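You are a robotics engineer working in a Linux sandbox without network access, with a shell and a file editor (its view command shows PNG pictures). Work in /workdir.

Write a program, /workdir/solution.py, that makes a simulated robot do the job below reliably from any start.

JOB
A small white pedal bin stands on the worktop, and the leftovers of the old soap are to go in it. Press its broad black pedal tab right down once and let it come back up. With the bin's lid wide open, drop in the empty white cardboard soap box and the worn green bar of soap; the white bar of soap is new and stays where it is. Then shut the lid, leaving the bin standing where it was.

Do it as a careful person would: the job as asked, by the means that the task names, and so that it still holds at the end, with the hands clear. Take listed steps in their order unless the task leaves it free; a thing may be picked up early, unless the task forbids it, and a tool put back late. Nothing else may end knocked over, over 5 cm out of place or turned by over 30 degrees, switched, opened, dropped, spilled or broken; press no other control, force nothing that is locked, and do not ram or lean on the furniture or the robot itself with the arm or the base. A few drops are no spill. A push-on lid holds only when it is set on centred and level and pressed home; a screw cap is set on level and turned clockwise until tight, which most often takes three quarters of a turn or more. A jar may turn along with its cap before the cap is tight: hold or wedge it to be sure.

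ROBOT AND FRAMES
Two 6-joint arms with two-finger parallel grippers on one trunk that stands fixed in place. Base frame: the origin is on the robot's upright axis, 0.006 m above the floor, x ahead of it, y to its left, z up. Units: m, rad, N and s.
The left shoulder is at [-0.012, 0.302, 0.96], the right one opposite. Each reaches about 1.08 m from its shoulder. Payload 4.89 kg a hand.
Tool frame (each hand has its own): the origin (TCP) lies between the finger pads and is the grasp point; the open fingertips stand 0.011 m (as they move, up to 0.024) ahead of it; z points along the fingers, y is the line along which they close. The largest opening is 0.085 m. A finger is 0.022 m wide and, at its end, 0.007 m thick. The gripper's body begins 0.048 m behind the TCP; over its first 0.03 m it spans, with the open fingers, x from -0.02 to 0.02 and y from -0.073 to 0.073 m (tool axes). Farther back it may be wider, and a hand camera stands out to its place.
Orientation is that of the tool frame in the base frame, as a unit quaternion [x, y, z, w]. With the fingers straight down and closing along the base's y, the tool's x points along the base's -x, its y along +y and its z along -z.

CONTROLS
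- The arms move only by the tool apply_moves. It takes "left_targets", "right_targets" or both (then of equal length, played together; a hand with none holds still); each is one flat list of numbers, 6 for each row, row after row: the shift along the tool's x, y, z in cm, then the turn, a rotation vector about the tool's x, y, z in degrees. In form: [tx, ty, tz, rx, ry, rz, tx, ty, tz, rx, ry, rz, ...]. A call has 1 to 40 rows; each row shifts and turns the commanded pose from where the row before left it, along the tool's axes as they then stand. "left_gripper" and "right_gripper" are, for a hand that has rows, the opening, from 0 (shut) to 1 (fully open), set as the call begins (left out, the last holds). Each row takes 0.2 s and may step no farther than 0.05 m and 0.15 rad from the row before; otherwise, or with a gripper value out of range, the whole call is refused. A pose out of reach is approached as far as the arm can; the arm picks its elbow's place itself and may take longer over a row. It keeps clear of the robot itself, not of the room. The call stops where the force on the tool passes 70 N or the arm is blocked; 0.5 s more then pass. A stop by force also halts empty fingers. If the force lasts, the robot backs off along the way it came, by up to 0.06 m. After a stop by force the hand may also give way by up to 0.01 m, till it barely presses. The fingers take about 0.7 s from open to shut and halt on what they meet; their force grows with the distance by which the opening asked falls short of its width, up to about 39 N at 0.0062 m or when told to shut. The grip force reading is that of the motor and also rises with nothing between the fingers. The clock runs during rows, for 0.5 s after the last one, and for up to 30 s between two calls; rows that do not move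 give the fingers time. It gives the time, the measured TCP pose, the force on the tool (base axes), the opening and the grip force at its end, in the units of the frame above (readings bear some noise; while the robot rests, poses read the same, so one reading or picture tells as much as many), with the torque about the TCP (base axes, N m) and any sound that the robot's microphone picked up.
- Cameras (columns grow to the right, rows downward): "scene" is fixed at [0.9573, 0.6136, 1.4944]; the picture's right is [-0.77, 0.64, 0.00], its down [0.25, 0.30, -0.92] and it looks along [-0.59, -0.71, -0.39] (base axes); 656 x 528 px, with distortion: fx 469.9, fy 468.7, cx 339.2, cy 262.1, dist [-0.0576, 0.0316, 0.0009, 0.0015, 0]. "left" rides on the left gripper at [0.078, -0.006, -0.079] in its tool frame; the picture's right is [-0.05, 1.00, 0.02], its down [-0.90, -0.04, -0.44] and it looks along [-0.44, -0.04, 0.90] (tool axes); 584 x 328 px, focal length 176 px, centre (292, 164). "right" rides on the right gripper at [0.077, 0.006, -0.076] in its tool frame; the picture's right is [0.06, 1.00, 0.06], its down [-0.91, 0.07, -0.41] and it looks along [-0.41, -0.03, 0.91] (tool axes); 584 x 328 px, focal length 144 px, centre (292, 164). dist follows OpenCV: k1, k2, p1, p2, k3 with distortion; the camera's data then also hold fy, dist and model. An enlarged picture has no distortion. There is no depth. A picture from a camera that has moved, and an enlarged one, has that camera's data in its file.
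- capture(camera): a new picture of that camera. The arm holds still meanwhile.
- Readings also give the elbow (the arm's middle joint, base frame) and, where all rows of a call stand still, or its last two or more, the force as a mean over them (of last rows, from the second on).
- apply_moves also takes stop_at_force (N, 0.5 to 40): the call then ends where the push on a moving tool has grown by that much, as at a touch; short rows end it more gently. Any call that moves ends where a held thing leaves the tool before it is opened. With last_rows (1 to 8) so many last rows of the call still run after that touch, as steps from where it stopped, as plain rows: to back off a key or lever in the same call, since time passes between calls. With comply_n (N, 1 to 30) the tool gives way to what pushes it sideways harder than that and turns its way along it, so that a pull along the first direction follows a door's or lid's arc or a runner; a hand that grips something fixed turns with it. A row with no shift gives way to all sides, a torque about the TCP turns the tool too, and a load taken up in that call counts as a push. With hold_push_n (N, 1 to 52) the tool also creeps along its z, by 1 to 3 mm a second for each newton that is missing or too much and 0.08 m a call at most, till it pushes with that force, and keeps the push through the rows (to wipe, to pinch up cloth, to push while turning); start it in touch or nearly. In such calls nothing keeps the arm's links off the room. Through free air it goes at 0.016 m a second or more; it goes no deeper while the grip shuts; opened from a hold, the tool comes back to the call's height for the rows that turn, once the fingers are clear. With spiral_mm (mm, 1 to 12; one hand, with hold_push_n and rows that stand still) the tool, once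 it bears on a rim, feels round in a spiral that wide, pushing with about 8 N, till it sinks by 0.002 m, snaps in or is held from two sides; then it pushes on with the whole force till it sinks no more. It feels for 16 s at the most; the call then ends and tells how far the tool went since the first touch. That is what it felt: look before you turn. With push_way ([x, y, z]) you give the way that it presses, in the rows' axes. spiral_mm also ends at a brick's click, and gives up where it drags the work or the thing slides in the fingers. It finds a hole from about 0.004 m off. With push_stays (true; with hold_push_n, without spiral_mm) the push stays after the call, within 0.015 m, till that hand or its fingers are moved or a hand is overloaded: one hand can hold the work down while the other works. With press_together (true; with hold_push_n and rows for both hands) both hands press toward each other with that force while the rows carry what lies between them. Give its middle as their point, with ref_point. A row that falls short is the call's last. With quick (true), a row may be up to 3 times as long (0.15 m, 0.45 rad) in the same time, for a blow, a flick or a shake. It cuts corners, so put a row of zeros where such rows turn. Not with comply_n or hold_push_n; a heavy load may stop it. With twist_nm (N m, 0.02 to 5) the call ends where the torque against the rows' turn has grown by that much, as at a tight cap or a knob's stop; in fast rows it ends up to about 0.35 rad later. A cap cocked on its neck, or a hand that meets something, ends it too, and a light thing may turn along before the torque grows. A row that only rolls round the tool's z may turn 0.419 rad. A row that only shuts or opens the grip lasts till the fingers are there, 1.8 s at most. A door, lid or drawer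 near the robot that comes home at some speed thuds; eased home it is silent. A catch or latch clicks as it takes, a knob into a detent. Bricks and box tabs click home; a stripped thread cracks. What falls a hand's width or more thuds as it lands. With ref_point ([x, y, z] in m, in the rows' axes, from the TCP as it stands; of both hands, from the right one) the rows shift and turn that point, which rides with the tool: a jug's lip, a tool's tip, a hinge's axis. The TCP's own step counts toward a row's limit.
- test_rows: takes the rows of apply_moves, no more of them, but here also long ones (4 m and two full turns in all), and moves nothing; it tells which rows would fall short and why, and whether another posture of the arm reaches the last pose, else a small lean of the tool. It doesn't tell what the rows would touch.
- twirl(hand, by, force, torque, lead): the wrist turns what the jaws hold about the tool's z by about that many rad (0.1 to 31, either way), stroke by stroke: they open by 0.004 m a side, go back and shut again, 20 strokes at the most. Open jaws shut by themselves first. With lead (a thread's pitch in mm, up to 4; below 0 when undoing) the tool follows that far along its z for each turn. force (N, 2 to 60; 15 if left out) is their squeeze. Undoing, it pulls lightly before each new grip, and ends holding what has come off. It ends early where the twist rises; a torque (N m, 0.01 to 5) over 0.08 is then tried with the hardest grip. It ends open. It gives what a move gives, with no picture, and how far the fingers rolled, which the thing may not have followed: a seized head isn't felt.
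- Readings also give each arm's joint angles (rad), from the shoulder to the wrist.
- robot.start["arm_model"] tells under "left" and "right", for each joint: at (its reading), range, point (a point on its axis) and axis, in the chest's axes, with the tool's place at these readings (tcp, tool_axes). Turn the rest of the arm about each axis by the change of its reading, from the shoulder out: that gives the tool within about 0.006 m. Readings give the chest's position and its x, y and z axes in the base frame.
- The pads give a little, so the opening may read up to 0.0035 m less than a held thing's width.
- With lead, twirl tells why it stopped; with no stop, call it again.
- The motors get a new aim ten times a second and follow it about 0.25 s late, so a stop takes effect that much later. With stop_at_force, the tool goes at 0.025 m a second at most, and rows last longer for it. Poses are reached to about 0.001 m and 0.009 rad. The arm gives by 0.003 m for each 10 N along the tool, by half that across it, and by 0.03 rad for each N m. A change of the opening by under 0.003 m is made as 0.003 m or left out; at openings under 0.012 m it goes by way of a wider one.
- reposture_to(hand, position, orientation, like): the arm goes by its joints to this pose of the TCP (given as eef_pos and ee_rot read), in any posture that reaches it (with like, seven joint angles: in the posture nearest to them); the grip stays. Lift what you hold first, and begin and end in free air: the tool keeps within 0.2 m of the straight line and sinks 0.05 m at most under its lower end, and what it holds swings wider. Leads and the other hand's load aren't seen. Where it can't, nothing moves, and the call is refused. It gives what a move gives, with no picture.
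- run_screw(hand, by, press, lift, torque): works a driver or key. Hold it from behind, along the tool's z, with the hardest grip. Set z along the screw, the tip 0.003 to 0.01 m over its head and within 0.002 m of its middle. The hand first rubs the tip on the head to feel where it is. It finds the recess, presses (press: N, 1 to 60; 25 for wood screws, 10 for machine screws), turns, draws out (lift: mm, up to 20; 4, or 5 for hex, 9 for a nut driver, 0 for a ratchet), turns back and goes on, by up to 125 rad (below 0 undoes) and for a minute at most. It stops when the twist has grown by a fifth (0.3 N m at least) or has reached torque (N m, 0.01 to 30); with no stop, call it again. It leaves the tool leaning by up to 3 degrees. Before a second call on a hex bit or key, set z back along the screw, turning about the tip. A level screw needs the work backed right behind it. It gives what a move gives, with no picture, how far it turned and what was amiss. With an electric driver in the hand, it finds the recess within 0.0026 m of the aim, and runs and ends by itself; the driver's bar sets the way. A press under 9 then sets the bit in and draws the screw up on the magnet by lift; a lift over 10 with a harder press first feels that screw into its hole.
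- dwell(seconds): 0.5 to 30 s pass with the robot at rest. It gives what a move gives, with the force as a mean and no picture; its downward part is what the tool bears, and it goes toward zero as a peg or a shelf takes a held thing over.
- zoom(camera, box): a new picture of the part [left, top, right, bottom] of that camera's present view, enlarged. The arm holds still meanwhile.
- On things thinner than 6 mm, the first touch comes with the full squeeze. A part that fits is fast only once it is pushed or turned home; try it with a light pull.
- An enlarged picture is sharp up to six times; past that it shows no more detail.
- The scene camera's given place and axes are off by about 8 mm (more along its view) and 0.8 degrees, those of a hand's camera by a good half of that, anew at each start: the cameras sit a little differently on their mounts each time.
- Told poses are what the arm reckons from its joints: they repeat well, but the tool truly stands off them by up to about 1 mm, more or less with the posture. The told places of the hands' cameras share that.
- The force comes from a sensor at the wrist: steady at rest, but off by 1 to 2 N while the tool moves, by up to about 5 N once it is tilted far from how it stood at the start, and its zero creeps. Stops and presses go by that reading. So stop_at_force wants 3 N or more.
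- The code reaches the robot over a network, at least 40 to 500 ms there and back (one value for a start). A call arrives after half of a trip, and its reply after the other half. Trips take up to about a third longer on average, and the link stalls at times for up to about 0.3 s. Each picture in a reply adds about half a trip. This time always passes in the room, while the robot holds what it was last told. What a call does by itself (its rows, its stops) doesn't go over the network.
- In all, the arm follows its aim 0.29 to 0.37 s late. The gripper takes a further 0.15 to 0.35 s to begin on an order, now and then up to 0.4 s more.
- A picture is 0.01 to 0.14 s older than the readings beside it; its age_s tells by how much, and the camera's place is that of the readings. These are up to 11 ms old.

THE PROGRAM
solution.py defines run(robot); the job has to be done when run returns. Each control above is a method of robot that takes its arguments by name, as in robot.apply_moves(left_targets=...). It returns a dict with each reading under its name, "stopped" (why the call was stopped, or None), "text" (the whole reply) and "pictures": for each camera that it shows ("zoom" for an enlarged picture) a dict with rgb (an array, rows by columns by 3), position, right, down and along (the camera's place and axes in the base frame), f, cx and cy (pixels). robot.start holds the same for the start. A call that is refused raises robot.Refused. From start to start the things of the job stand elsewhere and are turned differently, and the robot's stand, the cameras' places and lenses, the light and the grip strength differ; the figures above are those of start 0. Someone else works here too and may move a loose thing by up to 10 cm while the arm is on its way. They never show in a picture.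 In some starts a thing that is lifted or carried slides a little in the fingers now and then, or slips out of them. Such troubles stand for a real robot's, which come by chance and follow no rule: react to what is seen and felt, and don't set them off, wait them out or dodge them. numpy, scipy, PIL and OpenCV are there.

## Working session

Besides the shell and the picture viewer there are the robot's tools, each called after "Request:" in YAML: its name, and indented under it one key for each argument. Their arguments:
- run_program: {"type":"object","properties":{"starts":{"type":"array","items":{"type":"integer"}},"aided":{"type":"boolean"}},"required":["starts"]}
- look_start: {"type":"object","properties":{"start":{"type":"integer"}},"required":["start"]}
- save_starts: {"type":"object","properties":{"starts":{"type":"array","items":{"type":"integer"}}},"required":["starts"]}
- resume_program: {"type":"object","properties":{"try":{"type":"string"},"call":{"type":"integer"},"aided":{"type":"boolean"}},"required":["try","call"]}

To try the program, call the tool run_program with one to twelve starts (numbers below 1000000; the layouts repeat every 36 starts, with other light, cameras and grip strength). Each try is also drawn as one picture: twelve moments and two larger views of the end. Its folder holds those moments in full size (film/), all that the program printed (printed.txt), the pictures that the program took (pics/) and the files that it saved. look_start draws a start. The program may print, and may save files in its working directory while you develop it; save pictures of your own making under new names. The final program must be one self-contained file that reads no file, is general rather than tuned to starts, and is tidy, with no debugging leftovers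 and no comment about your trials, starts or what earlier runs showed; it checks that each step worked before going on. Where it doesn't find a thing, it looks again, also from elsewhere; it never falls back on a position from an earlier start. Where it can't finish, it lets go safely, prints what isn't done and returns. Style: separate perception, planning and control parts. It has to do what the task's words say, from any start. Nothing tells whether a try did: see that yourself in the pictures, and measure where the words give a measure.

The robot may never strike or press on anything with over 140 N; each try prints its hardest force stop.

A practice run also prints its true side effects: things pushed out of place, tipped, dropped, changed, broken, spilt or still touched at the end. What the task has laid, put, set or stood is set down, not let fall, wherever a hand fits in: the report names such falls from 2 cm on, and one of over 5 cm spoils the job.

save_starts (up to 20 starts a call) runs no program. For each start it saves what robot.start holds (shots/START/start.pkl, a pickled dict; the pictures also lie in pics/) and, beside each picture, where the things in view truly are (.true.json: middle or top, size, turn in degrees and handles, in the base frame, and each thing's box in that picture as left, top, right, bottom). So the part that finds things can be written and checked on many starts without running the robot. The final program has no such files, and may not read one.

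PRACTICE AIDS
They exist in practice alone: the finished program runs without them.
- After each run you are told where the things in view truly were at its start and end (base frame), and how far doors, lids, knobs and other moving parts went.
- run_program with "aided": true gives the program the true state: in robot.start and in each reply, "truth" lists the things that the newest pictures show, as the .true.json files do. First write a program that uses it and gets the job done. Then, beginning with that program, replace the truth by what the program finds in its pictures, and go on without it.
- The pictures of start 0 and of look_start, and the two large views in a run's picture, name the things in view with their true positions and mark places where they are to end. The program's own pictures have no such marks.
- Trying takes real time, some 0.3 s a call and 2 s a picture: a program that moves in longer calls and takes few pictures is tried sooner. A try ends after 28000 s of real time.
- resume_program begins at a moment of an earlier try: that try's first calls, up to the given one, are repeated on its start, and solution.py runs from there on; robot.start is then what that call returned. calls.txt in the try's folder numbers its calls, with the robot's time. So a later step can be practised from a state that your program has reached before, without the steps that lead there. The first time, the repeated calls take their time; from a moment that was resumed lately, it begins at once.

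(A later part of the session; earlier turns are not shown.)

```bash
cd /workdir; md5sum solution.py; wc -l src/*; grep -n "def find_box" -A75 src/b_perception.py; cat dev/build.sh; cat dev/t29.py
```

```text
562952a5c74603b1e5943a66de350d88  solution.py
  187 src/a_head.py
  543 src/b_perception.py
  476 src/c_planning.py
  122 src/d_control.py
  388 src/e_job.py
 1716 total
440:def find_box(view, region, height, tumbled):
441-    """Find the box by its cooler white, which shadows don't hide; once tumbled, also by its label or its open end."""
442-    red, _, blue = np.moveaxis(np.log(view.colours + 0.05), -1, 0)
443-    tint, lightness, grey = (red - blue) / TINT_EDGE, view.colours.mean(axis=-1), greyness(view)
444-    blur = cell_blur(view, height)
445-    fine, coarse = (cv2.GaussianBlur(view.brightness, (0, 0), scale * blur) for scale in (1.5, 3))
446-    plain = grey * ramp(lightness, 0.25, 0.7) * ramp(np.abs(fine - coarse), 0.016, 0.008)
447-    hollow = grey * ramp(lightness, 0.75, 0.55) * ramp(ndimage.uniform_filter(lightness, int(160 * blur)), 0.5, 0.6)
448-    find = functools.partial(find_block, view, region, height)
449-    flat = find(BOX_FLAT, rectangle_scores, tint, plain)
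450-    if not tumbled or flat.score > SURE_SCORE:
451-        return flat
452-    broad = best_of([flat, find(BOX_UPSIDE_DOWN, rectangle_scores, tint, plain)])
453-    narrow = find(BOX_ON_SIDE, rectangle_scores, tint + 2 * ramp(lightness, 1.0, 0.4), plain)
454-    if broad.score >= LEAST_ITEM_SCORE and broad.frame.distance(narrow.frame) < BOX_FLAT[0]:
455-        narrow = None  # it is only a strip of the broad face, marked off by a shadow
456-    on_end = find(BOX_ON_END, rectangle_scores, view.brightness / STRONG_EDGE, hollow)
457-    return best_of([broad, narrow, find(BOX_ON_SIDE, label_scores, view.brightness, tint, grey),
458-                    replace(on_end, score=0.87 * on_end.score)])  # dark patches are common
459-
460-
461-def box_in_bin(view, frame):
462-    """Whether the box shows light against the bin's dark floor."""
463-    floor = frame.world(FOOT_HEIGHT * UP)
464-    surround = cv2.GaussianBlur(view.brightness, (0, 0), 6 * cell_blur(view, floor[2]))
465-    shade = 3 * (surround - view.brightness) / STRONG_EDGE
466-    found = find_block(view, region_round(floor, 0.05), floor[2], BOX_FLAT, rectangle_scores, shade, view.usable)
467-    return found.score > 0.48
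468-
469-
470-# ---- The green soap ----
471-
472-def green_mask(view):
473-    red, green, blue = np.moveaxis(view.colours, -1, 0)
474-    mask = (green > red + 0.055) & (green > blue + 0.04) & (view.usable > 0)
475-    return cv2.morphologyEx(mask.astype(np.uint8), cv2.MORPH_OPEN, np.ones((3, 3), np.uint8))
476-
477-
478-def find_soap(view, region, height, tumbled):
479-    """The green patch in a region of the worktop that best has the soap's size."""
480-    sightings = []
481-    for contour in cv2.findContours(green_mask(view), cv2.RETR_EXTERNAL, cv2.CHAIN_APPROX_SIMPLE)[0]:
482-        hull = cv2.convexHull(contour)
483-        if cv2.contourArea(contour) < max(40, 0.7 * cv2.contourArea(hull)):
484-            continue
485-        rim = view.on_level(hull[:, 0].astype(float), height + SOAP_HALF[2])
486-        moments = cv2.moments(rim[:, :2].astype(np.float32) * 1000)
487-        middle = np.array([moments["m10"], moments["m01"]]) / max(moments["m00"], 1e-9) / 1000
488-        yaw = np.arctan2(2 * moments["mu11"], moments["mu20"] - moments["mu02"]) / 2
489-        frame = Frame.level([*middle, height + SOAP_HALF[2]], yaw)
490-        misfit = np.abs(np.ptp(frame.local(rim), axis=0)[:2] / (2 * SOAP_HALF[:2]) - 1).max()
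491-        if within(middle, region):
492-            sightings.append(Sighting(frame, 1 - 2 * misfit, SOAP_HALF))
493-    return best_of(sightings)
494-
495-
496-def soap_in_bin(view, frame):
497-    """Whether enough green shows through the bin's mouth."""
498-    at_rim = view.on_level(np.argwhere(green_mask(view))[:, ::-1], frame.origin[2] + RIM_HEIGHT)
499-    count = np.count_nonzero(apart(at_rim, frame.origin) < MOUTH_RADIUS - 0.012)
500-    return count * (view.depth(frame.world(FOOT_HEIGHT * UP)) / view.focal) ** 2 > 5e-4
501-
502-
503-# ---- The jug ----
504-
505-def jug_outline(view, frame):
506-    """The rim, the foot and the flanks, which all show, as the jug is clear."""
507-    rim, foot = frame.world(circle(JUG_RADIUS, JUG_HEIGHT)), frame.world(circle(JUG_FOOT_RADIUS, 0))
508-    lines = view.silhouette(rim), view.silhouette(np.vstack([rim, foot]))
509-    return Outline.joined([Outline.along(line, 0.018, False) for line in lines])
510-
511-
512-def find_jug(view, region, height):
513-    """The best match for the jug.  Its outline keeps its shape over each small square of the region."""
514-    offsets = grid(*[np.arange(-0.018, 0.02, 0.004)] * 2, [0])
515-    red, _, blue = np.moveaxis(view.colours, -1, 0)
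cd /workdir; cat src/[a-e]_*.py > solution.py; [ "$1" = final ] || cat dev/shim.py >> solution.py; python3 -m py_compile solution.py && wc -l solution.py
import pickle,numpy as np,sys;sys.path.insert(0,'dev');from mont import mont
R=sorted(pickle.load(open('/tmp/t28_0.pkl','rb'))+pickle.load(open('/tmp/t28_1.pkl','rb')),key=lambda r:r[0]);print(len(R));ims=[];L=[]
for c in range(3):
    for nm,S in(('rest',[r for r in R if r[0][0]!='S']),('s35',[r for r in R if r[0][0]=='S'])):
        T=[r[2][c][0]*(r[2][c][1]<25) for r in S if r[1]==1];E=[r[2][c][1] for r in S if r[1]==1 and r[2][c][1]<25]
        print(c,nm,len(T),'true pct',np.percentile(T,[5,10,25,50,90]).round(2),'>.55: %.2f'%np.mean(np.array(T)>.55),'err',np.percentile(E,[50,95]).round(0))
    F=sorted([(r[2][c][0],r[0],r[2][c][3]) for r in R if r[2][c][1]>30],key=lambda x:-x[0])[:7];print('  false',[round(f[0],2) for f in F]);ims+=[f[2] for f in F];L+=['%.2f'%f[0] for f in F]
mont(ims,'dev/m1.png',7,1,L)
```

```bash
cd /workdir; cat src/a_head.py src/b_perception.py
```

```text
"""Put the empty soap box and the worn green soap into the pedal bin.

One hand presses the pedal while the other waits to take over the raised lid,
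which would sink shut again, and swings it back until it stays open.  The two
leftovers are dropped in and the lid is tipped forward, so that it falls shut.

Parts: geometry, shapes, perception, planning, control, the job.
"""
import contextlib
import functools
import itertools
from collections.abc import Callable
from dataclasses import dataclass, replace

import cv2
import numpy as np
from scipy import ndimage
from scipy.spatial.distance import cdist
from scipy.spatial.transform import Rotation

# =============================================================================
# Geometry
# =============================================================================

AHEAD, LEFTWARD, UP = np.eye(3)
HANDS = ("left", "right")
SIDE = {"left": 1.0, "right": -1.0}
OTHER = {"left": "right", "right": "left"}
DEGREE = np.pi / 180


def unit(vector):
    return vector / np.linalg.norm(vector, axis=-1, keepdims=True)


def dot(first, second):
    return (first * second).sum(axis=-1)


def apart(first, second):
    """The distance between points as seen from above."""
    return np.linalg.norm((first - second)[..., :2], axis=-1)


def turn(axis, angle):
    return Rotation.from_rotvec(np.asarray(axis) * angle).as_matrix()


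def facing(direction):
    """Some axes whose third one points this way."""
    z = unit(direction)
    x = unit(np.cross(np.eye(3)[np.argmin(np.abs(z))], z))
    return np.column_stack([x, np.cross(z, x), z])


def heading(yaw):
    return np.stack([np.cos(yaw), np.sin(yaw), np.zeros_like(yaw)], axis=-1)


def grid(*axes):
    """All combinations of the given coordinates, one point to a row."""
    return np.stack(np.meshgrid(*axes, indexing="ij"), axis=-1).reshape(-1, len(axes)).astype(float)


@dataclass(frozen=True)
class Frame:
    """A place and three axes (the columns), both given in the base frame."""

    origin: np.ndarray
    axes: np.ndarray

    @classmethod
    def level(cls, origin, yaw):
        return cls(np.array(origin, float), turn(UP, yaw))

    def world(self, points):
        return self.origin + np.asarray(points) @ self.axes.T

    def local(self, points):
        return (np.asarray(points) - self.origin) @ self.axes

    def shifted(self, shift):
        return Frame(self.origin + shift, self.axes)

    def carrying(self, inner):
        """The frame that is `inner` as seen from this one."""
        return Frame(self.world(inner.origin), self.axes @ inner.axes)

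    def distance(self, other):
        return float(np.linalg.norm(other.origin - self.origin))

    def angle(self, other):
        return float(Rotation.from_matrix(self.axes.T @ other.axes).magnitude())


def circle(radius, height, count=36):
    return radius * heading(np.arange(count) * 2 * np.pi / count) + height * UP


def corners(block):
    return grid(*np.transpose(block))


def rounded(block, radius):
    """Points round a block whose four upright edges are rounded off."""
    core = corners(block + np.array([[radius, radius, 0], [-radius, -radius, 0]]))
    return (core[:, None] + circle(radius, 0, 12)).reshape(-1, 3)


def outside_by(*excesses):
    """Signed distance to a solid from the amounts by which its extents are exceeded."""
    excess = np.stack(np.broadcast_arrays(*excesses))
    return np.sqrt((np.maximum(excess, 0) ** 2).sum(axis=0)) + np.minimum(excess.max(axis=0), 0)


def block_distance(points, block):
    excess = np.abs(points - block.mean(axis=0)) - (block[1] - block[0]) / 2
    return outside_by(*np.moveaxis(excess, -1, 0))


def tube_distance(points, radius, bottom, top, bore=-np.inf):
    spread, height = np.hypot(points[..., 0], points[..., 1]), points[..., 2]
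    return outside_by(np.maximum(spread - radius, bore - spread), np.maximum(height - top, bottom - height))


def behind_block(points, eye, block):
    """Whether a block, taken a little smaller, hides the points from the eye."""
    crossings = ((block + [[0.0004], [-0.0004]])[:, None] - points) / (eye - points + 1e-9)
    return np.maximum(crossings.min(axis=0).max(axis=1), 0) < crossings.max(axis=0).min(axis=1)


def behind_cylinder(points, eye, radius, bottom, top):
    """Whether an upright cylinder about the origin hides the points from the eye."""
    ray = eye - points + 1e-9
    square = (ray[:, :2] ** 2).sum(axis=1)
    middle = -(points[:, :2] * ray[:, :2]).sum(axis=1) / square
    half = np.sqrt(np.maximum(middle ** 2 - ((points[:, :2] ** 2).sum(axis=1) - radius ** 2) / square, 0))
    ends = (np.array([[bottom], [top]]) - points[:, 2]) / ray[:, 2]
    return np.maximum(np.maximum(middle - half, ends.min(axis=0)), 0) < np.minimum(middle + half, ends.max(axis=0))


# =============================================================================
# Shapes (m).  A block is its lowest and its highest corner.
# =============================================================================

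# The bin, from the middle of its foot, with x toward the pedal.
BIN_RADIUS = 0.095
WALL_RADIUS = 0.093
MOUTH_RADIUS = 0.085
FOOT_HEIGHT = 0.025
BAND_HEIGHT = 0.216
RIM_HEIGHT = 0.225
PEDAL = np.array([[0.0955, -0.046, 0.0345], [0.145, 0.046, 0.044]])
PEDAL_STROKE = 0.0225
HINGE_BLOCK = np.array([[-0.0955, -0.035, 0.193], [-0.088, 0.035, 0.235]])
HINGE = np.array([-0.0955, 0.0, 0.229])

# Its lid, in the same coordinates while it is shut.
LID_BOTTOM, LID_SHOULDER, LID_TOP = 0.228, 0.237, 0.261
LID_TAB = np.array([[0.085, -0.036, 0.229], [0.115, 0.036, 0.235]])
LID_ON_PEDAL = 68 * DEGREE
LID_STAYS = 88 * DEGREE
LID_WIDE_OPEN = 94 * DEGREE

# Half the length, width and height of the leftovers; the fingers close across the width.
BOX_FLAT = np.array([0.0605, 0.031, 0.0175])  # with its open flap
BOX_UPSIDE_DOWN = np.array([0.0445, 0.031, 0.0175])
BOX_ON_SIDE = np.array([0.0445, 0.017, 0.031])
BOX_ON_END = np.array([0.017, 0.031, 0.0445])
SOAP_HALF = np.array([0.0395, 0.0255, 0.011])

# The water jug, which may stand close to the soap.
JUG_FOOT_RADIUS, JUG_RADIUS, JUG_HEIGHT, JUG_HANDLE = 0.042, 0.052, 0.125, 0.04

FULL_OPENING = 0.085


def tip_reach(opening):
    """How far the fingertips stand ahead of the TCP at this opening."""
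    return np.sqrt(0.0575 ** 2 - (opening / 2 - 0.0055) ** 2) - 0.033


def lid_frame(bin_frame, angle):
    swing = turn(LEFTWARD, -angle)
    return bin_frame.carrying(Frame(HINGE - swing @ HINGE, swing))


# =============================================================================
# Perception
# =============================================================================

STRONG_EDGE, FAINT_EDGE = 0.35, 0.05  # steps in log brightness: black on white, clear on white
TINT_EDGE = 0.02  # step in the log of red over blue: the cool white of card on the warm white worktop
LEAST_BIN_SCORE, LEAST_LID_SCORE, LEAST_JUG_SCORE = 0.3, 0.35, 0.3
LEAST_ITEM_SCORE, LEAST_SHADED_SCORE = 0.55, 0.3
SURE_SCORE = 0.75  # which no look-alike reaches


@dataclass(frozen=True)
class Outline:
    """Short straight pieces of a thing's edges.

    A piece that is `signed` runs clockwise round something dark in the picture;
    of the others it isn't known which side is the brighter.
    """

    ends: np.ndarray
    signed: np.ndarray

    @classmethod
    def along(cls, polyline, spacing, signed):
        run = np.r_[0, np.cumsum(np.linalg.norm(np.diff(polyline, axis=0), axis=1))]
        stations = np.linspace(0, run[-1], max(1, round(run[-1] / spacing)) + 1)
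        points = np.column_stack([np.interp(stations, run, column) for column in np.transpose(polyline)])
        return cls(np.stack([points[:-1], points[1:]], axis=1), np.full(len(points) - 1, signed))

    @classmethod
    def joined(cls, outlines):
        return cls(np.concatenate([o.ends for o in outlines]), np.concatenate([o.signed for o in outlines]))

    @property
    def middles(self):
        return self.ends.mean(axis=1)

    def without(self, hidden):
        return Outline(self.ends[~hidden], self.signed[~hidden])


@dataclass(frozen=True)
class Sighting:
    """Where a thing was seen, and how well (0 to 1) it matched."""

    frame: Frame
    score: float
    half: np.ndarray = None  # of a loose thing: half its length, width and height as it lies

    def agrees_with(self, other):
        """Whether a loose thing, whose two ends look alike, lies the same in both."""
        return (other is not None and self.frame.distance(other.frame) < 0.02
                and abs(self.frame.axes[:, 0] @ other.frame.axes[:, 1]) < 0.2)


def best_of(sightings, least=-np.inf):
    return max((s for s in sightings if s and s.score >= least), key=lambda s: s.score, default=None)


class View:
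    """A picture without distortion, and the camera that took it."""

    def __init__(self, picture, shift=0.0):
        self.rgb = picture["rgb"]
        self.size = np.array(self.rgb.shape[1::-1])
        self.eye = np.asarray(picture["position"], float) + shift
        self.axes = np.column_stack([picture["right"], picture["down"], picture["along"]])
        self.focal = picture["f"]
        self.centre = np.array([picture["cx"], picture["cy"]]) - 0.5
        self.brightness = np.log(self.rgb.mean(axis=2, dtype=np.float32) + 8)
        self.white = np.percentile(self.brightness, 85)
        self.usable = np.pad(np.ones(self.size[::-1] - 4, np.float32), 2)
        self._slopes = {}

    def mask(self, points):
        """Leave out the part of the picture that a convex thing covers."""
        points = points[self.depth(points) > 0.004]
        if len(points) > 2:
            cv2.fillConvexPoly(self.usable, cv2.convexHull(np.round(self.project(points)).astype(np.int32)), 0)
            self._slopes.clear()

    def mask_spheres(self, centres, radii):
        for centre, radius in zip(centres, radii):
            if self.depth(centre) > 0.01 and np.linalg.norm(centre - self.eye) > 1.8 * radius:
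                self.mask(centre + circle(1.1 * radius, 0, 12) @ facing(centre - self.eye).T)

    def depth(self, points):
        return (points - self.eye) @ self.axes[:, 2]

    def project(self, points):
        seen = (points - self.eye) @ self.axes
        return self.centre + self.focal * seen[..., :2] / np.maximum(seen[..., 2:], 1e-3)

    def on_level(self, pixels, height):
        """Where the rays through these pixels meet the level plane at this height."""
        rays = (pixels - self.centre) / self.focal @ self.axes[:, :2].T + self.axes[:, 2]
        return self.eye + rays * (height - self.eye[2]) / np.minimum(rays[..., 2:], -1e-3)

    @staticmethod
    def sample(image, pixels):
        return ndimage.map_coordinates(image, [pixels[..., 1], pixels[..., 0]], order=1)

    def shows(self, points):
        return (self.sample(self.usable, self.project(points)) > 0.5) & (self.depth(points) > 0.01)

    def darkness(self, points):
        """For those of the points that are in view: 0 on white things, even shaded ones, up to 1 on black ones."""
        shade = self.white - self.sample(self.brightness, self.project(points[self.shows(points)]))
        return ramp(shade, 0.5, 0.9)

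    def slopes(self, blur):
        """The brightness gradient, scaled to read the height of a sharp step."""
        if blur not in self._slopes:
            smooth = cv2.GaussianBlur(self.brightness, (0, 0), blur)
            self._slopes[blur] = [cv2.Sobel(smooth, -1, dx, 1 - dx) * (0.31 * blur) * self.usable for dx in (1, 0)]
        return self._slopes[blur]

    def support(self, ends, signed, blur, step):
        """How well (-1 to 1) the picture shows an edge along each piece."""
        pixels = self.project(ends)
        start, run = pixels[..., :1, :], pixels[..., 1:, :] - pixels[..., :1, :]
        stations = start + run * np.linspace(0.06, 0.94, 8)[:, None]
        dx, dy = (self.sample(slope, stations) for slope in self.slopes(blur))
        along = unit(run + 1e-9)
        across = ((dx * along[..., 1] - dy * along[..., 0]) / np.sqrt(step ** 2 + dx ** 2 + dy ** 2)).mean(axis=-1)
        return np.where(signed, across, np.abs(across))

    def weights(self, outline):
        """Each piece's share of the outline's length in the picture; less if little of the outline is in view."""
        shown = self.shows(outline.middles)
        lengths = shown * np.linalg.norm(np.diff(self.project(outline.ends), axis=1)[:, 0], axis=1)
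        return lengths / max(lengths.sum(), 60.0) * min(1.0, 2 * shown.sum() / max(len(shown), 1))

    def match(self, outline, blur, step):
        return float(self.support(outline.ends, outline.signed, blur, step) @ self.weights(outline))

    def silhouette(self, points):
        """The closed line round a convex part, clockwise in the picture."""
        order = cv2.convexHull(self.project(points).astype(np.float32), returnPoints=False)[:, 0]
        return points[np.r_[order, order[0]]]

    def colours(self):
        """The colours as fractions of the picture's white, which the worktop or the bin supplies."""
        colours = cv2.GaussianBlur(self.rgb.astype(np.float32), (0, 0), 1.2)
        low, high = np.percentile(self.brightness, [70, 97])
        return colours / np.median(colours[(self.brightness >= low) & (self.brightness <= high)], axis=0)


def climb(score, steps, halvings=3):
    """The offset from zero at which `score`, which takes many offsets at once, peaks."""
    moves = np.unique(grid(*[(0, -step, step) for step in steps]), axis=0)
    moves = moves[np.argsort(np.count_nonzero(moves, axis=1), kind="stable")]
    offset = np.zeros(len(steps))
    for _ in range(halvings):
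        for _ in range(4):
            best = int(np.argmax(score(offset + moves)))
            offset = offset + moves[best]
            if best == 0:
                break
        moves = moves / 2
    return offset


def align(view, outline_of, frame, step, slack, free_height=False):
    """Slide and turn a thing, known to about `slack`, until its outline lies on the picture's edges."""
    outline = outline_of(view, frame)
    if not view.weights(outline).any():
        return Sighting(frame, 0.0)
    middle = np.average(outline.middles, axis=0, weights=view.weights(outline))
    pixel = view.depth(middle) / view.focal
    slides = facing(middle - view.eye if free_height else UP).T

    def score(offsets, blur):
        spins = Rotation.from_rotvec(offsets[:, 3:] * UP).as_matrix()
        ends = np.einsum("nij,pej->npei", spins, outline.ends - frame.origin)
        ends += (frame.origin + offsets[:, :3] @ slides)[:, None, None]
        return view.support(ends, outline.signed, blur, step) @ view.weights(outline)

    coarse = 2.2 if slack < 15 * pixel else 4.0
    trials = grid(*[np.linspace(-slack, slack, 13)] * 2, [0], [0])
    frame = frame.shifted(trials[np.argmax(score(trials, coarse)), :3] @ slides)
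    for blur in (coarse, 2.2, 1.3):
        offset = climb(functools.partial(score, blur=blur), blur * pixel * np.array([0.5, 0.5, 1.5 * free_height, 7]))
< truncated lines 372-458 >
...(BIN_RADIUS, 0), circle(BIN_RADIUS, FOOT_HEIGHT)])),
             ("pedal", rounded(PEDAL, 0.01)), ("hinge", corners(HINGE_BLOCK)),
             ("dome", LID_SURFACE), ("dome", circle(BIN_RADIUS, LID_BOTTOM)), ("tab", rounded(LID_TAB, 0.005))]
BLACK_ON_BODY = np.vstack([grid((0.108, 0.122, 0.136), np.linspace(-0.034, 0.034, 5), [PEDAL[1, 2]]),
                           grid([HINGE_BLOCK[0, 0]], np.linspace(-0.025, 0.025, 4), (0.205, 0.215))])
BLACK_ON_LID = grid((0.101, 0.108), np.linspace(-0.027, 0.027, 5), LID_TAB[:, 2])
WHITE_ON_LID = np.vstack([circle(radius, level, 8) for radius in (0.02, 0.05) for level in (LID_BOTTOM - 0.001, 0.25)])


def bin_bounds(lid_angle):
    """Points round the bin and all that its lid sweeps up to this angle, with some room to spare."""
    upright = Frame(np.zeros(3), np.eye(3))
    lids = [lid_frame(upright, angle).world(circle(0.13, LID_SHOULDER)) for angle in np.linspace(0, lid_angle, 3)]
    return np.vstack([circle(0.16, 0.0), *lids])


def mask_bin(view, frame, lid_angle):
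    view.mask(frame.world(np.vstack([circle(BIN_RADIUS + 0.003, level) for level in (0, RIM_HEIGHT)])))
    for name, points in BIN_PARTS:
        padded = (points[:, None] + circle(0.003, 0, 4)).reshape(-1, 3)
        view.mask((lid_frame(frame, lid_angle) if name in ("dome", "tab") else frame).world(padded))


def behind_bin(points, eye, frame, lid_angle):
    lid = lid_frame(frame, lid_angle)
    return (behind_cylinder(frame.local(points), frame.local(eye), WALL_RADIUS - 0.0012, 0, RIM_HEIGHT)
            | behind_block(frame.local(points), frame.local(eye), PEDAL + [[0.003, 0.003, 0], [-0.003, -0.003, 0]])
            | behind_cylinder(lid.local(points), lid.local(eye), BIN_RADIUS - 0.001, LID_BOTTOM, LID_SHOULDER)
            | behind_cylinder(lid.local(points), lid.local(eye), 0.085, LID_SHOULDER, 0.246)
            | behind_block(lid.local(points), lid.local(eye), LID_TAB + [[0.002, 0.002, 0], [-0.002, -0.002, 0]]))


def bin_outline(view, frame, lid_angle, parts=("rings", "dome", "pedal", "hinge", "tab")):
    """The visible edges of these parts; all but the lid's dome are black."""
    lid = lid_frame(frame, lid_angle)
    lines = [(view.silhouette((lid if name in ("dome", "tab") else frame).world(points)), name != "dome")
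             for name, points in BIN_PARTS if name in parts]
    if "rings" in parts:
        lines.append((view.silhouette(frame.world(circle(WALL_RADIUS, FOOT_HEIGHT)))[::-1], True))
    if "rings" in parts and lid_angle > LID_ON_PEDAL / 2:
        lines.append((view.silhouette(frame.world(circle(MOUTH_RADIUS + 0.002, RIM_HEIGHT))), True))
    outline = Outline.joined([Outline.along(line, 0.012, signed) for line, signed in lines])
    return outline.without(behind_bin(outline.middles, view.eye, frame, lid_angle))


def wrong_tones(view, frame, lid_angle):
    """How many of some points that should be black look white, and the other way round."""
    lid = lid_frame(frame, lid_angle)
    black, white = (view.darkness(points[~behind_bin(points, view.eye, frame, lid_angle)]) for points in
                    (np.vstack([frame.world(BLACK_ON_BODY), lid.world(BLACK_ON_LID)]), lid.world(WHITE_ON_LID)))
    return (1 - black).sum() + white.sum()


def propose_bins(views, heights, count=3):
    """Places where a white drum seems to stand between two black rings."""
    xs, ys = np.arange(0.3, 0.95, 0.006), np.arange(-0.5, 0.5, 0.006)
    places = grid(xs, ys, heights)
    scores = np.zeros(len(places))
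    for view in views:
        lines = cv2.morphologyEx(view.brightness, cv2.MORPH_BLACKHAT, np.ones((9, 9), np.uint8))
        lines = cv2.GaussianBlur(np.minimum(lines, 0.7), (0, 0), 1.5) * view.usable
        dark = np.clip(view.white - 0.5 - view.brightness, 0, 0.7) * view.usable
        bearing = np.arctan2(*(view.eye - places)[:, 1::-1].T)
        near_side = places[:, None] + BIN_RADIUS * heading(bearing[:, None] + np.linspace(-1.0, 1.0, 9))

        def mean_at(image, level):
            return view.sample(image, view.project(near_side + level * UP)).mean(axis=1)

        scores += mean_at(lines, FOOT_HEIGHT / 2) + mean_at(lines, (BAND_HEIGHT + RIM_HEIGHT) / 2)
        scores -= np.mean([mean_at(2 * lines + dark, level) for level in (0.09, 0.16)], axis=0)
    return places[peaks(scores.reshape(len(xs), len(ys), -1), 9, count)]


def refine_bin(views, frame, lid_angle, free_height=False):
    """The mean of what the views that show the bin well make of a guess."""
    outline_of = functools.partial(bin_outline, lid_angle=lid_angle)
    fits = [align(view, outline_of, frame, STRONG_EDGE, 0.015, free_height) for view in views]
    best = best_of(fits)
    agreeing = [fit.frame for fit in fits if fit is best or fit.score >= 0.7 * best.score
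                and fit.frame.distance(best.frame) < 0.025 and fit.frame.angle(best.frame) < 0.15]
    mean = Frame(np.mean([each.origin for each in agreeing], axis=0),
                 Rotation.from_matrix([each.axes for each in agreeing]).mean().as_matrix())
    return Sighting(mean, np.mean([fit.score - 0.01 * wrong_tones(view, fit.frame, lid_angle)
                                   for view, fit in zip(views, fits)]))


def find_bin(views, heights, lid_angle):
    """Find the bin's rings, then the turn that best puts pedal, tab and hinge on what is black."""

    def evidence(frame):
        outlines = [bin_outline(view, frame, lid_angle, ("pedal", "hinge", "tab")) for view in views]
        return sum(view.support(outline.ends, True, 2.2, STRONG_EDGE).sum() - wrong_tones(view, frame, lid_angle)
                   for view, outline in zip(views, outlines))

    guesses = [max((Frame.level(place, yaw) for yaw in np.arange(0, 360, 6) * DEGREE), key=evidence)
               for place in propose_bins(views, heights)]
    return best_of(refine_bin(views, guess, lid_angle, len(heights) > 1) for guess in guesses)


def measure_lid(view, frame):
    """The lid's angle, or None where the picture doesn't tell."""

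    def score(angle, blur):
        outline = bin_outline(view, frame, angle, ("dome", "tab"))
        return view.match(outline, blur, STRONG_EDGE / 2) - 0.02 * wrong_tones(view, frame, angle)

    for _ in range(2):
        rough = max(np.arange(0, 98, 2) * DEGREE, key=lambda angle: score(angle, 4.0))
        body = functools.partial(bin_outline, lid_angle=rough, parts=("rings", "hinge"))
        frame = Frame(align(view, body, frame, STRONG_EDGE, 0.012, free_height=True).frame.origin, frame.axes)
    fine = max(rough + np.arange(-3, 3.1, 0.5) * DEGREE, key=lambda angle: score(angle, 2.2))
    return fine if score(fine, 2.2) >= LEAST_LID_SCORE else None


# ---- The soap box ----

CELL = 0.002  # of a picture that is redrawn on a level plane
HIDDEN_EDGE = 0.45  # what an edge counts where it can't be seen


def rectangle_scores(shade, filling, usable, half):
    """For each cell, how well a rectangle there (half sides in cells) is filled, and the shade rises all round it."""
    sides = []
    for axis, order in enumerate(((1, 0), (0, 1))):
        rise = np.tanh(4 * ndimage.gaussian_filter(shade, 1.3, order=order))
        for sign in (1, -1):
            outward = np.where(usable > 0.99, sign * rise, HIDDEN_EDGE)
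            edge = ndimage.uniform_filter1d(outward, int(1.8 * half[1 - axis]), axis=1 - axis)
            sides.append(np.roll(edge, -sign * round(half[axis]), axis))
    weakest = np.min([cv2.dilate(side, np.ones((7, 5), np.uint8)) for side in sides], axis=0)
    filled = ndimage.uniform_filter(filling * usable, (1.4 * half).astype(int))
    return (np.mean(sides, axis=0) + weakest) / 2 * filled ** 2


def label_scores(brightness, tint, grey, usable, half):
    """For each cell, how well a face there shows the label: a line of dark print beside a blue stripe."""
    length, width = half.astype(int) - 1
    along, across = np.mgrid[-length:length + 1, -width:width + 1] * CELL
    text, stripe = (np.abs(along) < 0.034) & (np.abs(across + 0.0045) < 0.005), np.abs(across - 0.0105) < 0.003

    def likeness(image, ink):
        pattern = cv2.GaussianBlur(-ink.astype(np.float32), (0, 0), 0.8)
        return np.pad(cv2.matchTemplate(image, pattern, cv2.TM_CCOEFF_NORMED), [[length], [width]])

    either_way = [np.minimum(likeness(brightness, (text + 1.3 * stripe)[:, ::way]),
                             likeness(tint, (text + 4.0 * stripe)[:, ::way])) for way in (1, -1)]
    return ramp(np.maximum(*either_way), 0.45, 0.95) * (ndimage.uniform_filter(grey * usable, 2 * width) > 0.6)


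def cell_blur(view, height):
    return max(0.7, 0.5 * CELL * view.focal / (view.eye[2] - height))


def find_block(view, region, height, half, scorer, *images):
    """The best match in the images for the upper face of a block that rests at this height."""
    layers = cv2.GaussianBlur(np.dstack([*images, view.usable]), (0, 0), cell_blur(view, height))
    reach = np.ptp(region, axis=1).max() / 2 + half.max()
    steps = np.arange(-reach, reach, CELL)
    cells = grid(steps, steps, [0]).reshape(len(steps), -1, 3)
    sightings = []
    for yaw in np.arange(0, 180, 3) * DEGREE:
        points = Frame.level([*region.mean(axis=1), height + 2 * half[2]], yaw).world(cells)
        patch = cv2.remap(layers, view.project(points).astype(np.float32), None, cv2.INTER_LINEAR)
        scores = scorer(*cv2.split(patch), half[:2] / CELL) * within(points, region)
        best = np.unravel_index(np.argmax(scores), scores.shape)
        sightings.append(Sighting(Frame.level(points[best] - half[2] * UP, yaw), scores[best], half))
    return best_of(sightings)


def find_box(view, region, height, tumbled):
    """Find the box by its cooler white, which shadows don't hide; once tumbled, also by its label or its open end."""
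    red, _, blue = np.moveaxis(np.log(view.colours + 0.05), -1, 0)
    tint, lightness, grey = (red - blue) / TINT_EDGE, view.colours.mean(axis=-1), greyness(view)
    blur = cell_blur(view, height)
    fine, coarse = (cv2.GaussianBlur(view.brightness, (0, 0), scale * blur) for scale in (1.5, 3))
    plain = grey * ramp(lightness, 0.25, 0.7) * ramp(np.abs(fine - coarse), 0.016, 0.008)
    hollow = grey * ramp(lightness, 0.75, 0.55) * ramp(ndimage.uniform_filter(lightness, int(160 * blur)), 0.5, 0.6)
    find = functools.partial(find_block, view, region, height)
    flat = find(BOX_FLAT, rectangle_scores, tint, plain)
    if not tumbled or flat.score > SURE_SCORE:
        return flat
    broad = best_of([flat, find(BOX_UPSIDE_DOWN, rectangle_scores, tint, plain)])
    narrow = find(BOX_ON_SIDE, rectangle_scores, tint + 2 * ramp(lightness, 1.0, 0.4), plain)
    if broad.score >= LEAST_ITEM_SCORE and broad.frame.distance(narrow.frame) < BOX_FLAT[0]:
        narrow = None  # it is only a strip of the broad face, marked off by a shadow
    on_end = find(BOX_ON_END, rectangle_scores, view.brightness / STRONG_EDGE, hollow)
    return best_of([broad, narrow, find(BOX_ON_SIDE, label_scores, view.brightness, tint, grey),
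                    replace(on_end, score=0.87 * on_end.score)])  # dark patches are common


def box_in_bin(view, frame):
    """Whether the box shows light against the bin's dark floor."""
    floor = frame.world(FOOT_HEIGHT * UP)
    surround = cv2.GaussianBlur(view.brightness, (0, 0), 6 * cell_blur(view, floor[2]))
    shade = 3 * (surround - view.brightness) / STRONG_EDGE
    found = find_block(view, region_round(floor, 0.05), floor[2], BOX_FLAT, rectangle_scores, shade, view.usable)
    return found.score > 0.48


# ---- The green soap ----

def green_mask(view):
    red, green, blue = np.moveaxis(view.colours, -1, 0)
    mask = (green > red + 0.055) & (green > blue + 0.04) & (view.usable > 0)
    return cv2.morphologyEx(mask.astype(np.uint8), cv2.MORPH_OPEN, np.ones((3, 3), np.uint8))


def find_soap(view, region, height, tumbled):
    """The green patch in a region of the worktop that best has the soap's size."""
    sightings = []
    for contour in cv2.findContours(green_mask(view), cv2.RETR_EXTERNAL, cv2.CHAIN_APPROX_SIMPLE)[0]:
        hull = cv2.convexHull(contour)
        if cv2.contourArea(contour) < max(40, 0.7 * cv2.contourArea(hull)):
            continue
        rim = view.on_level(hull[:, 0].astype(float), height + SOAP_HALF[2])
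        moments = cv2.moments(rim[:, :2].astype(np.float32) * 1000)
        middle = np.array([moments["m10"], moments["m01"]]) / max(moments["m00"], 1e-9) / 1000
        yaw = np.arctan2(2 * moments["mu11"], moments["mu20"] - moments["mu02"]) / 2
        frame = Frame.level([*middle, height + SOAP_HALF[2]], yaw)
        misfit = np.abs(np.ptp(frame.local(rim), axis=0)[:2] / (2 * SOAP_HALF[:2]) - 1).max()
        if within(middle, region):
            sightings.append(Sighting(frame, 1 - 2 * misfit, SOAP_HALF))
    return best_of(sightings)


def soap_in_bin(view, frame):
    """Whether enough green shows through the bin's mouth."""
    at_rim = view.on_level(np.argwhere(green_mask(view))[:, ::-1], frame.origin[2] + RIM_HEIGHT)
    count = np.count_nonzero(apart(at_rim, frame.origin) < MOUTH_RADIUS - 0.012)
    return count * (view.depth(frame.world(FOOT_HEIGHT * UP)) / view.focal) ** 2 > 5e-4


# ---- The jug ----

def jug_outline(view, frame):
    """The rim, the foot and the flanks, which all show, as the jug is clear."""
    rim, foot = frame.world(circle(JUG_RADIUS, JUG_HEIGHT)), frame.world(circle(JUG_FOOT_RADIUS, 0))
    lines = view.silhouette(rim), view.silhouette(np.vstack([rim, foot]))
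    return Outline.joined([Outline.along(line, 0.018, False) for line in lines])


def find_jug(view, region, height):
    """The best match for the jug.  Its outline keeps its shape over each small square of the region."""
    offsets = grid(*[np.arange(-0.018, 0.02, 0.004)] * 2, [0])
    red, _, blue = np.moveaxis(view.colours, -1, 0)
    bluish = ramp(np.abs(blue / (red + 0.01) - 1.09), 0.08, 0.04)
    watery = greyness(view) * bluish * ramp(blue, 0.2, 0.4) * ramp(blue, 1.1, 0.8)
    guesses = []
    for place in grid(*(np.arange(low, high + 0.04, 0.04) for low, high in region), [height]):
        outline = jug_outline(view, Frame.level(place, 0.0))
        inside = place + offsets[:, None] + np.vstack([circle(0.025, level, 6) for level in (0.02, 0.05)])
        scores = view.support(outline.ends + offsets[:, None, None], False, 2.2, FAINT_EDGE) @ view.weights(outline)
        scores *= view.sample(watery * view.usable, view.project(inside)).mean(axis=1)
        guesses.append(Sighting(Frame.level(place + offsets[scores.argmax()], 0.0), scores.max()))
    return best_of(guesses)


# ---- The things to throw away ----

@dataclass(frozen=True, eq=False)
class Item:
    """How a thing is recognised and held."""

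    name: str
    squeeze: float  # by which the opening asked falls short of its width
    find: Callable
    in_bin: Callable


BOX = Item("the soap box", 0.003, find_box, box_in_bin)
SOAP = Item("the green soap", 0.004, find_soap, soap_in_bin)
```

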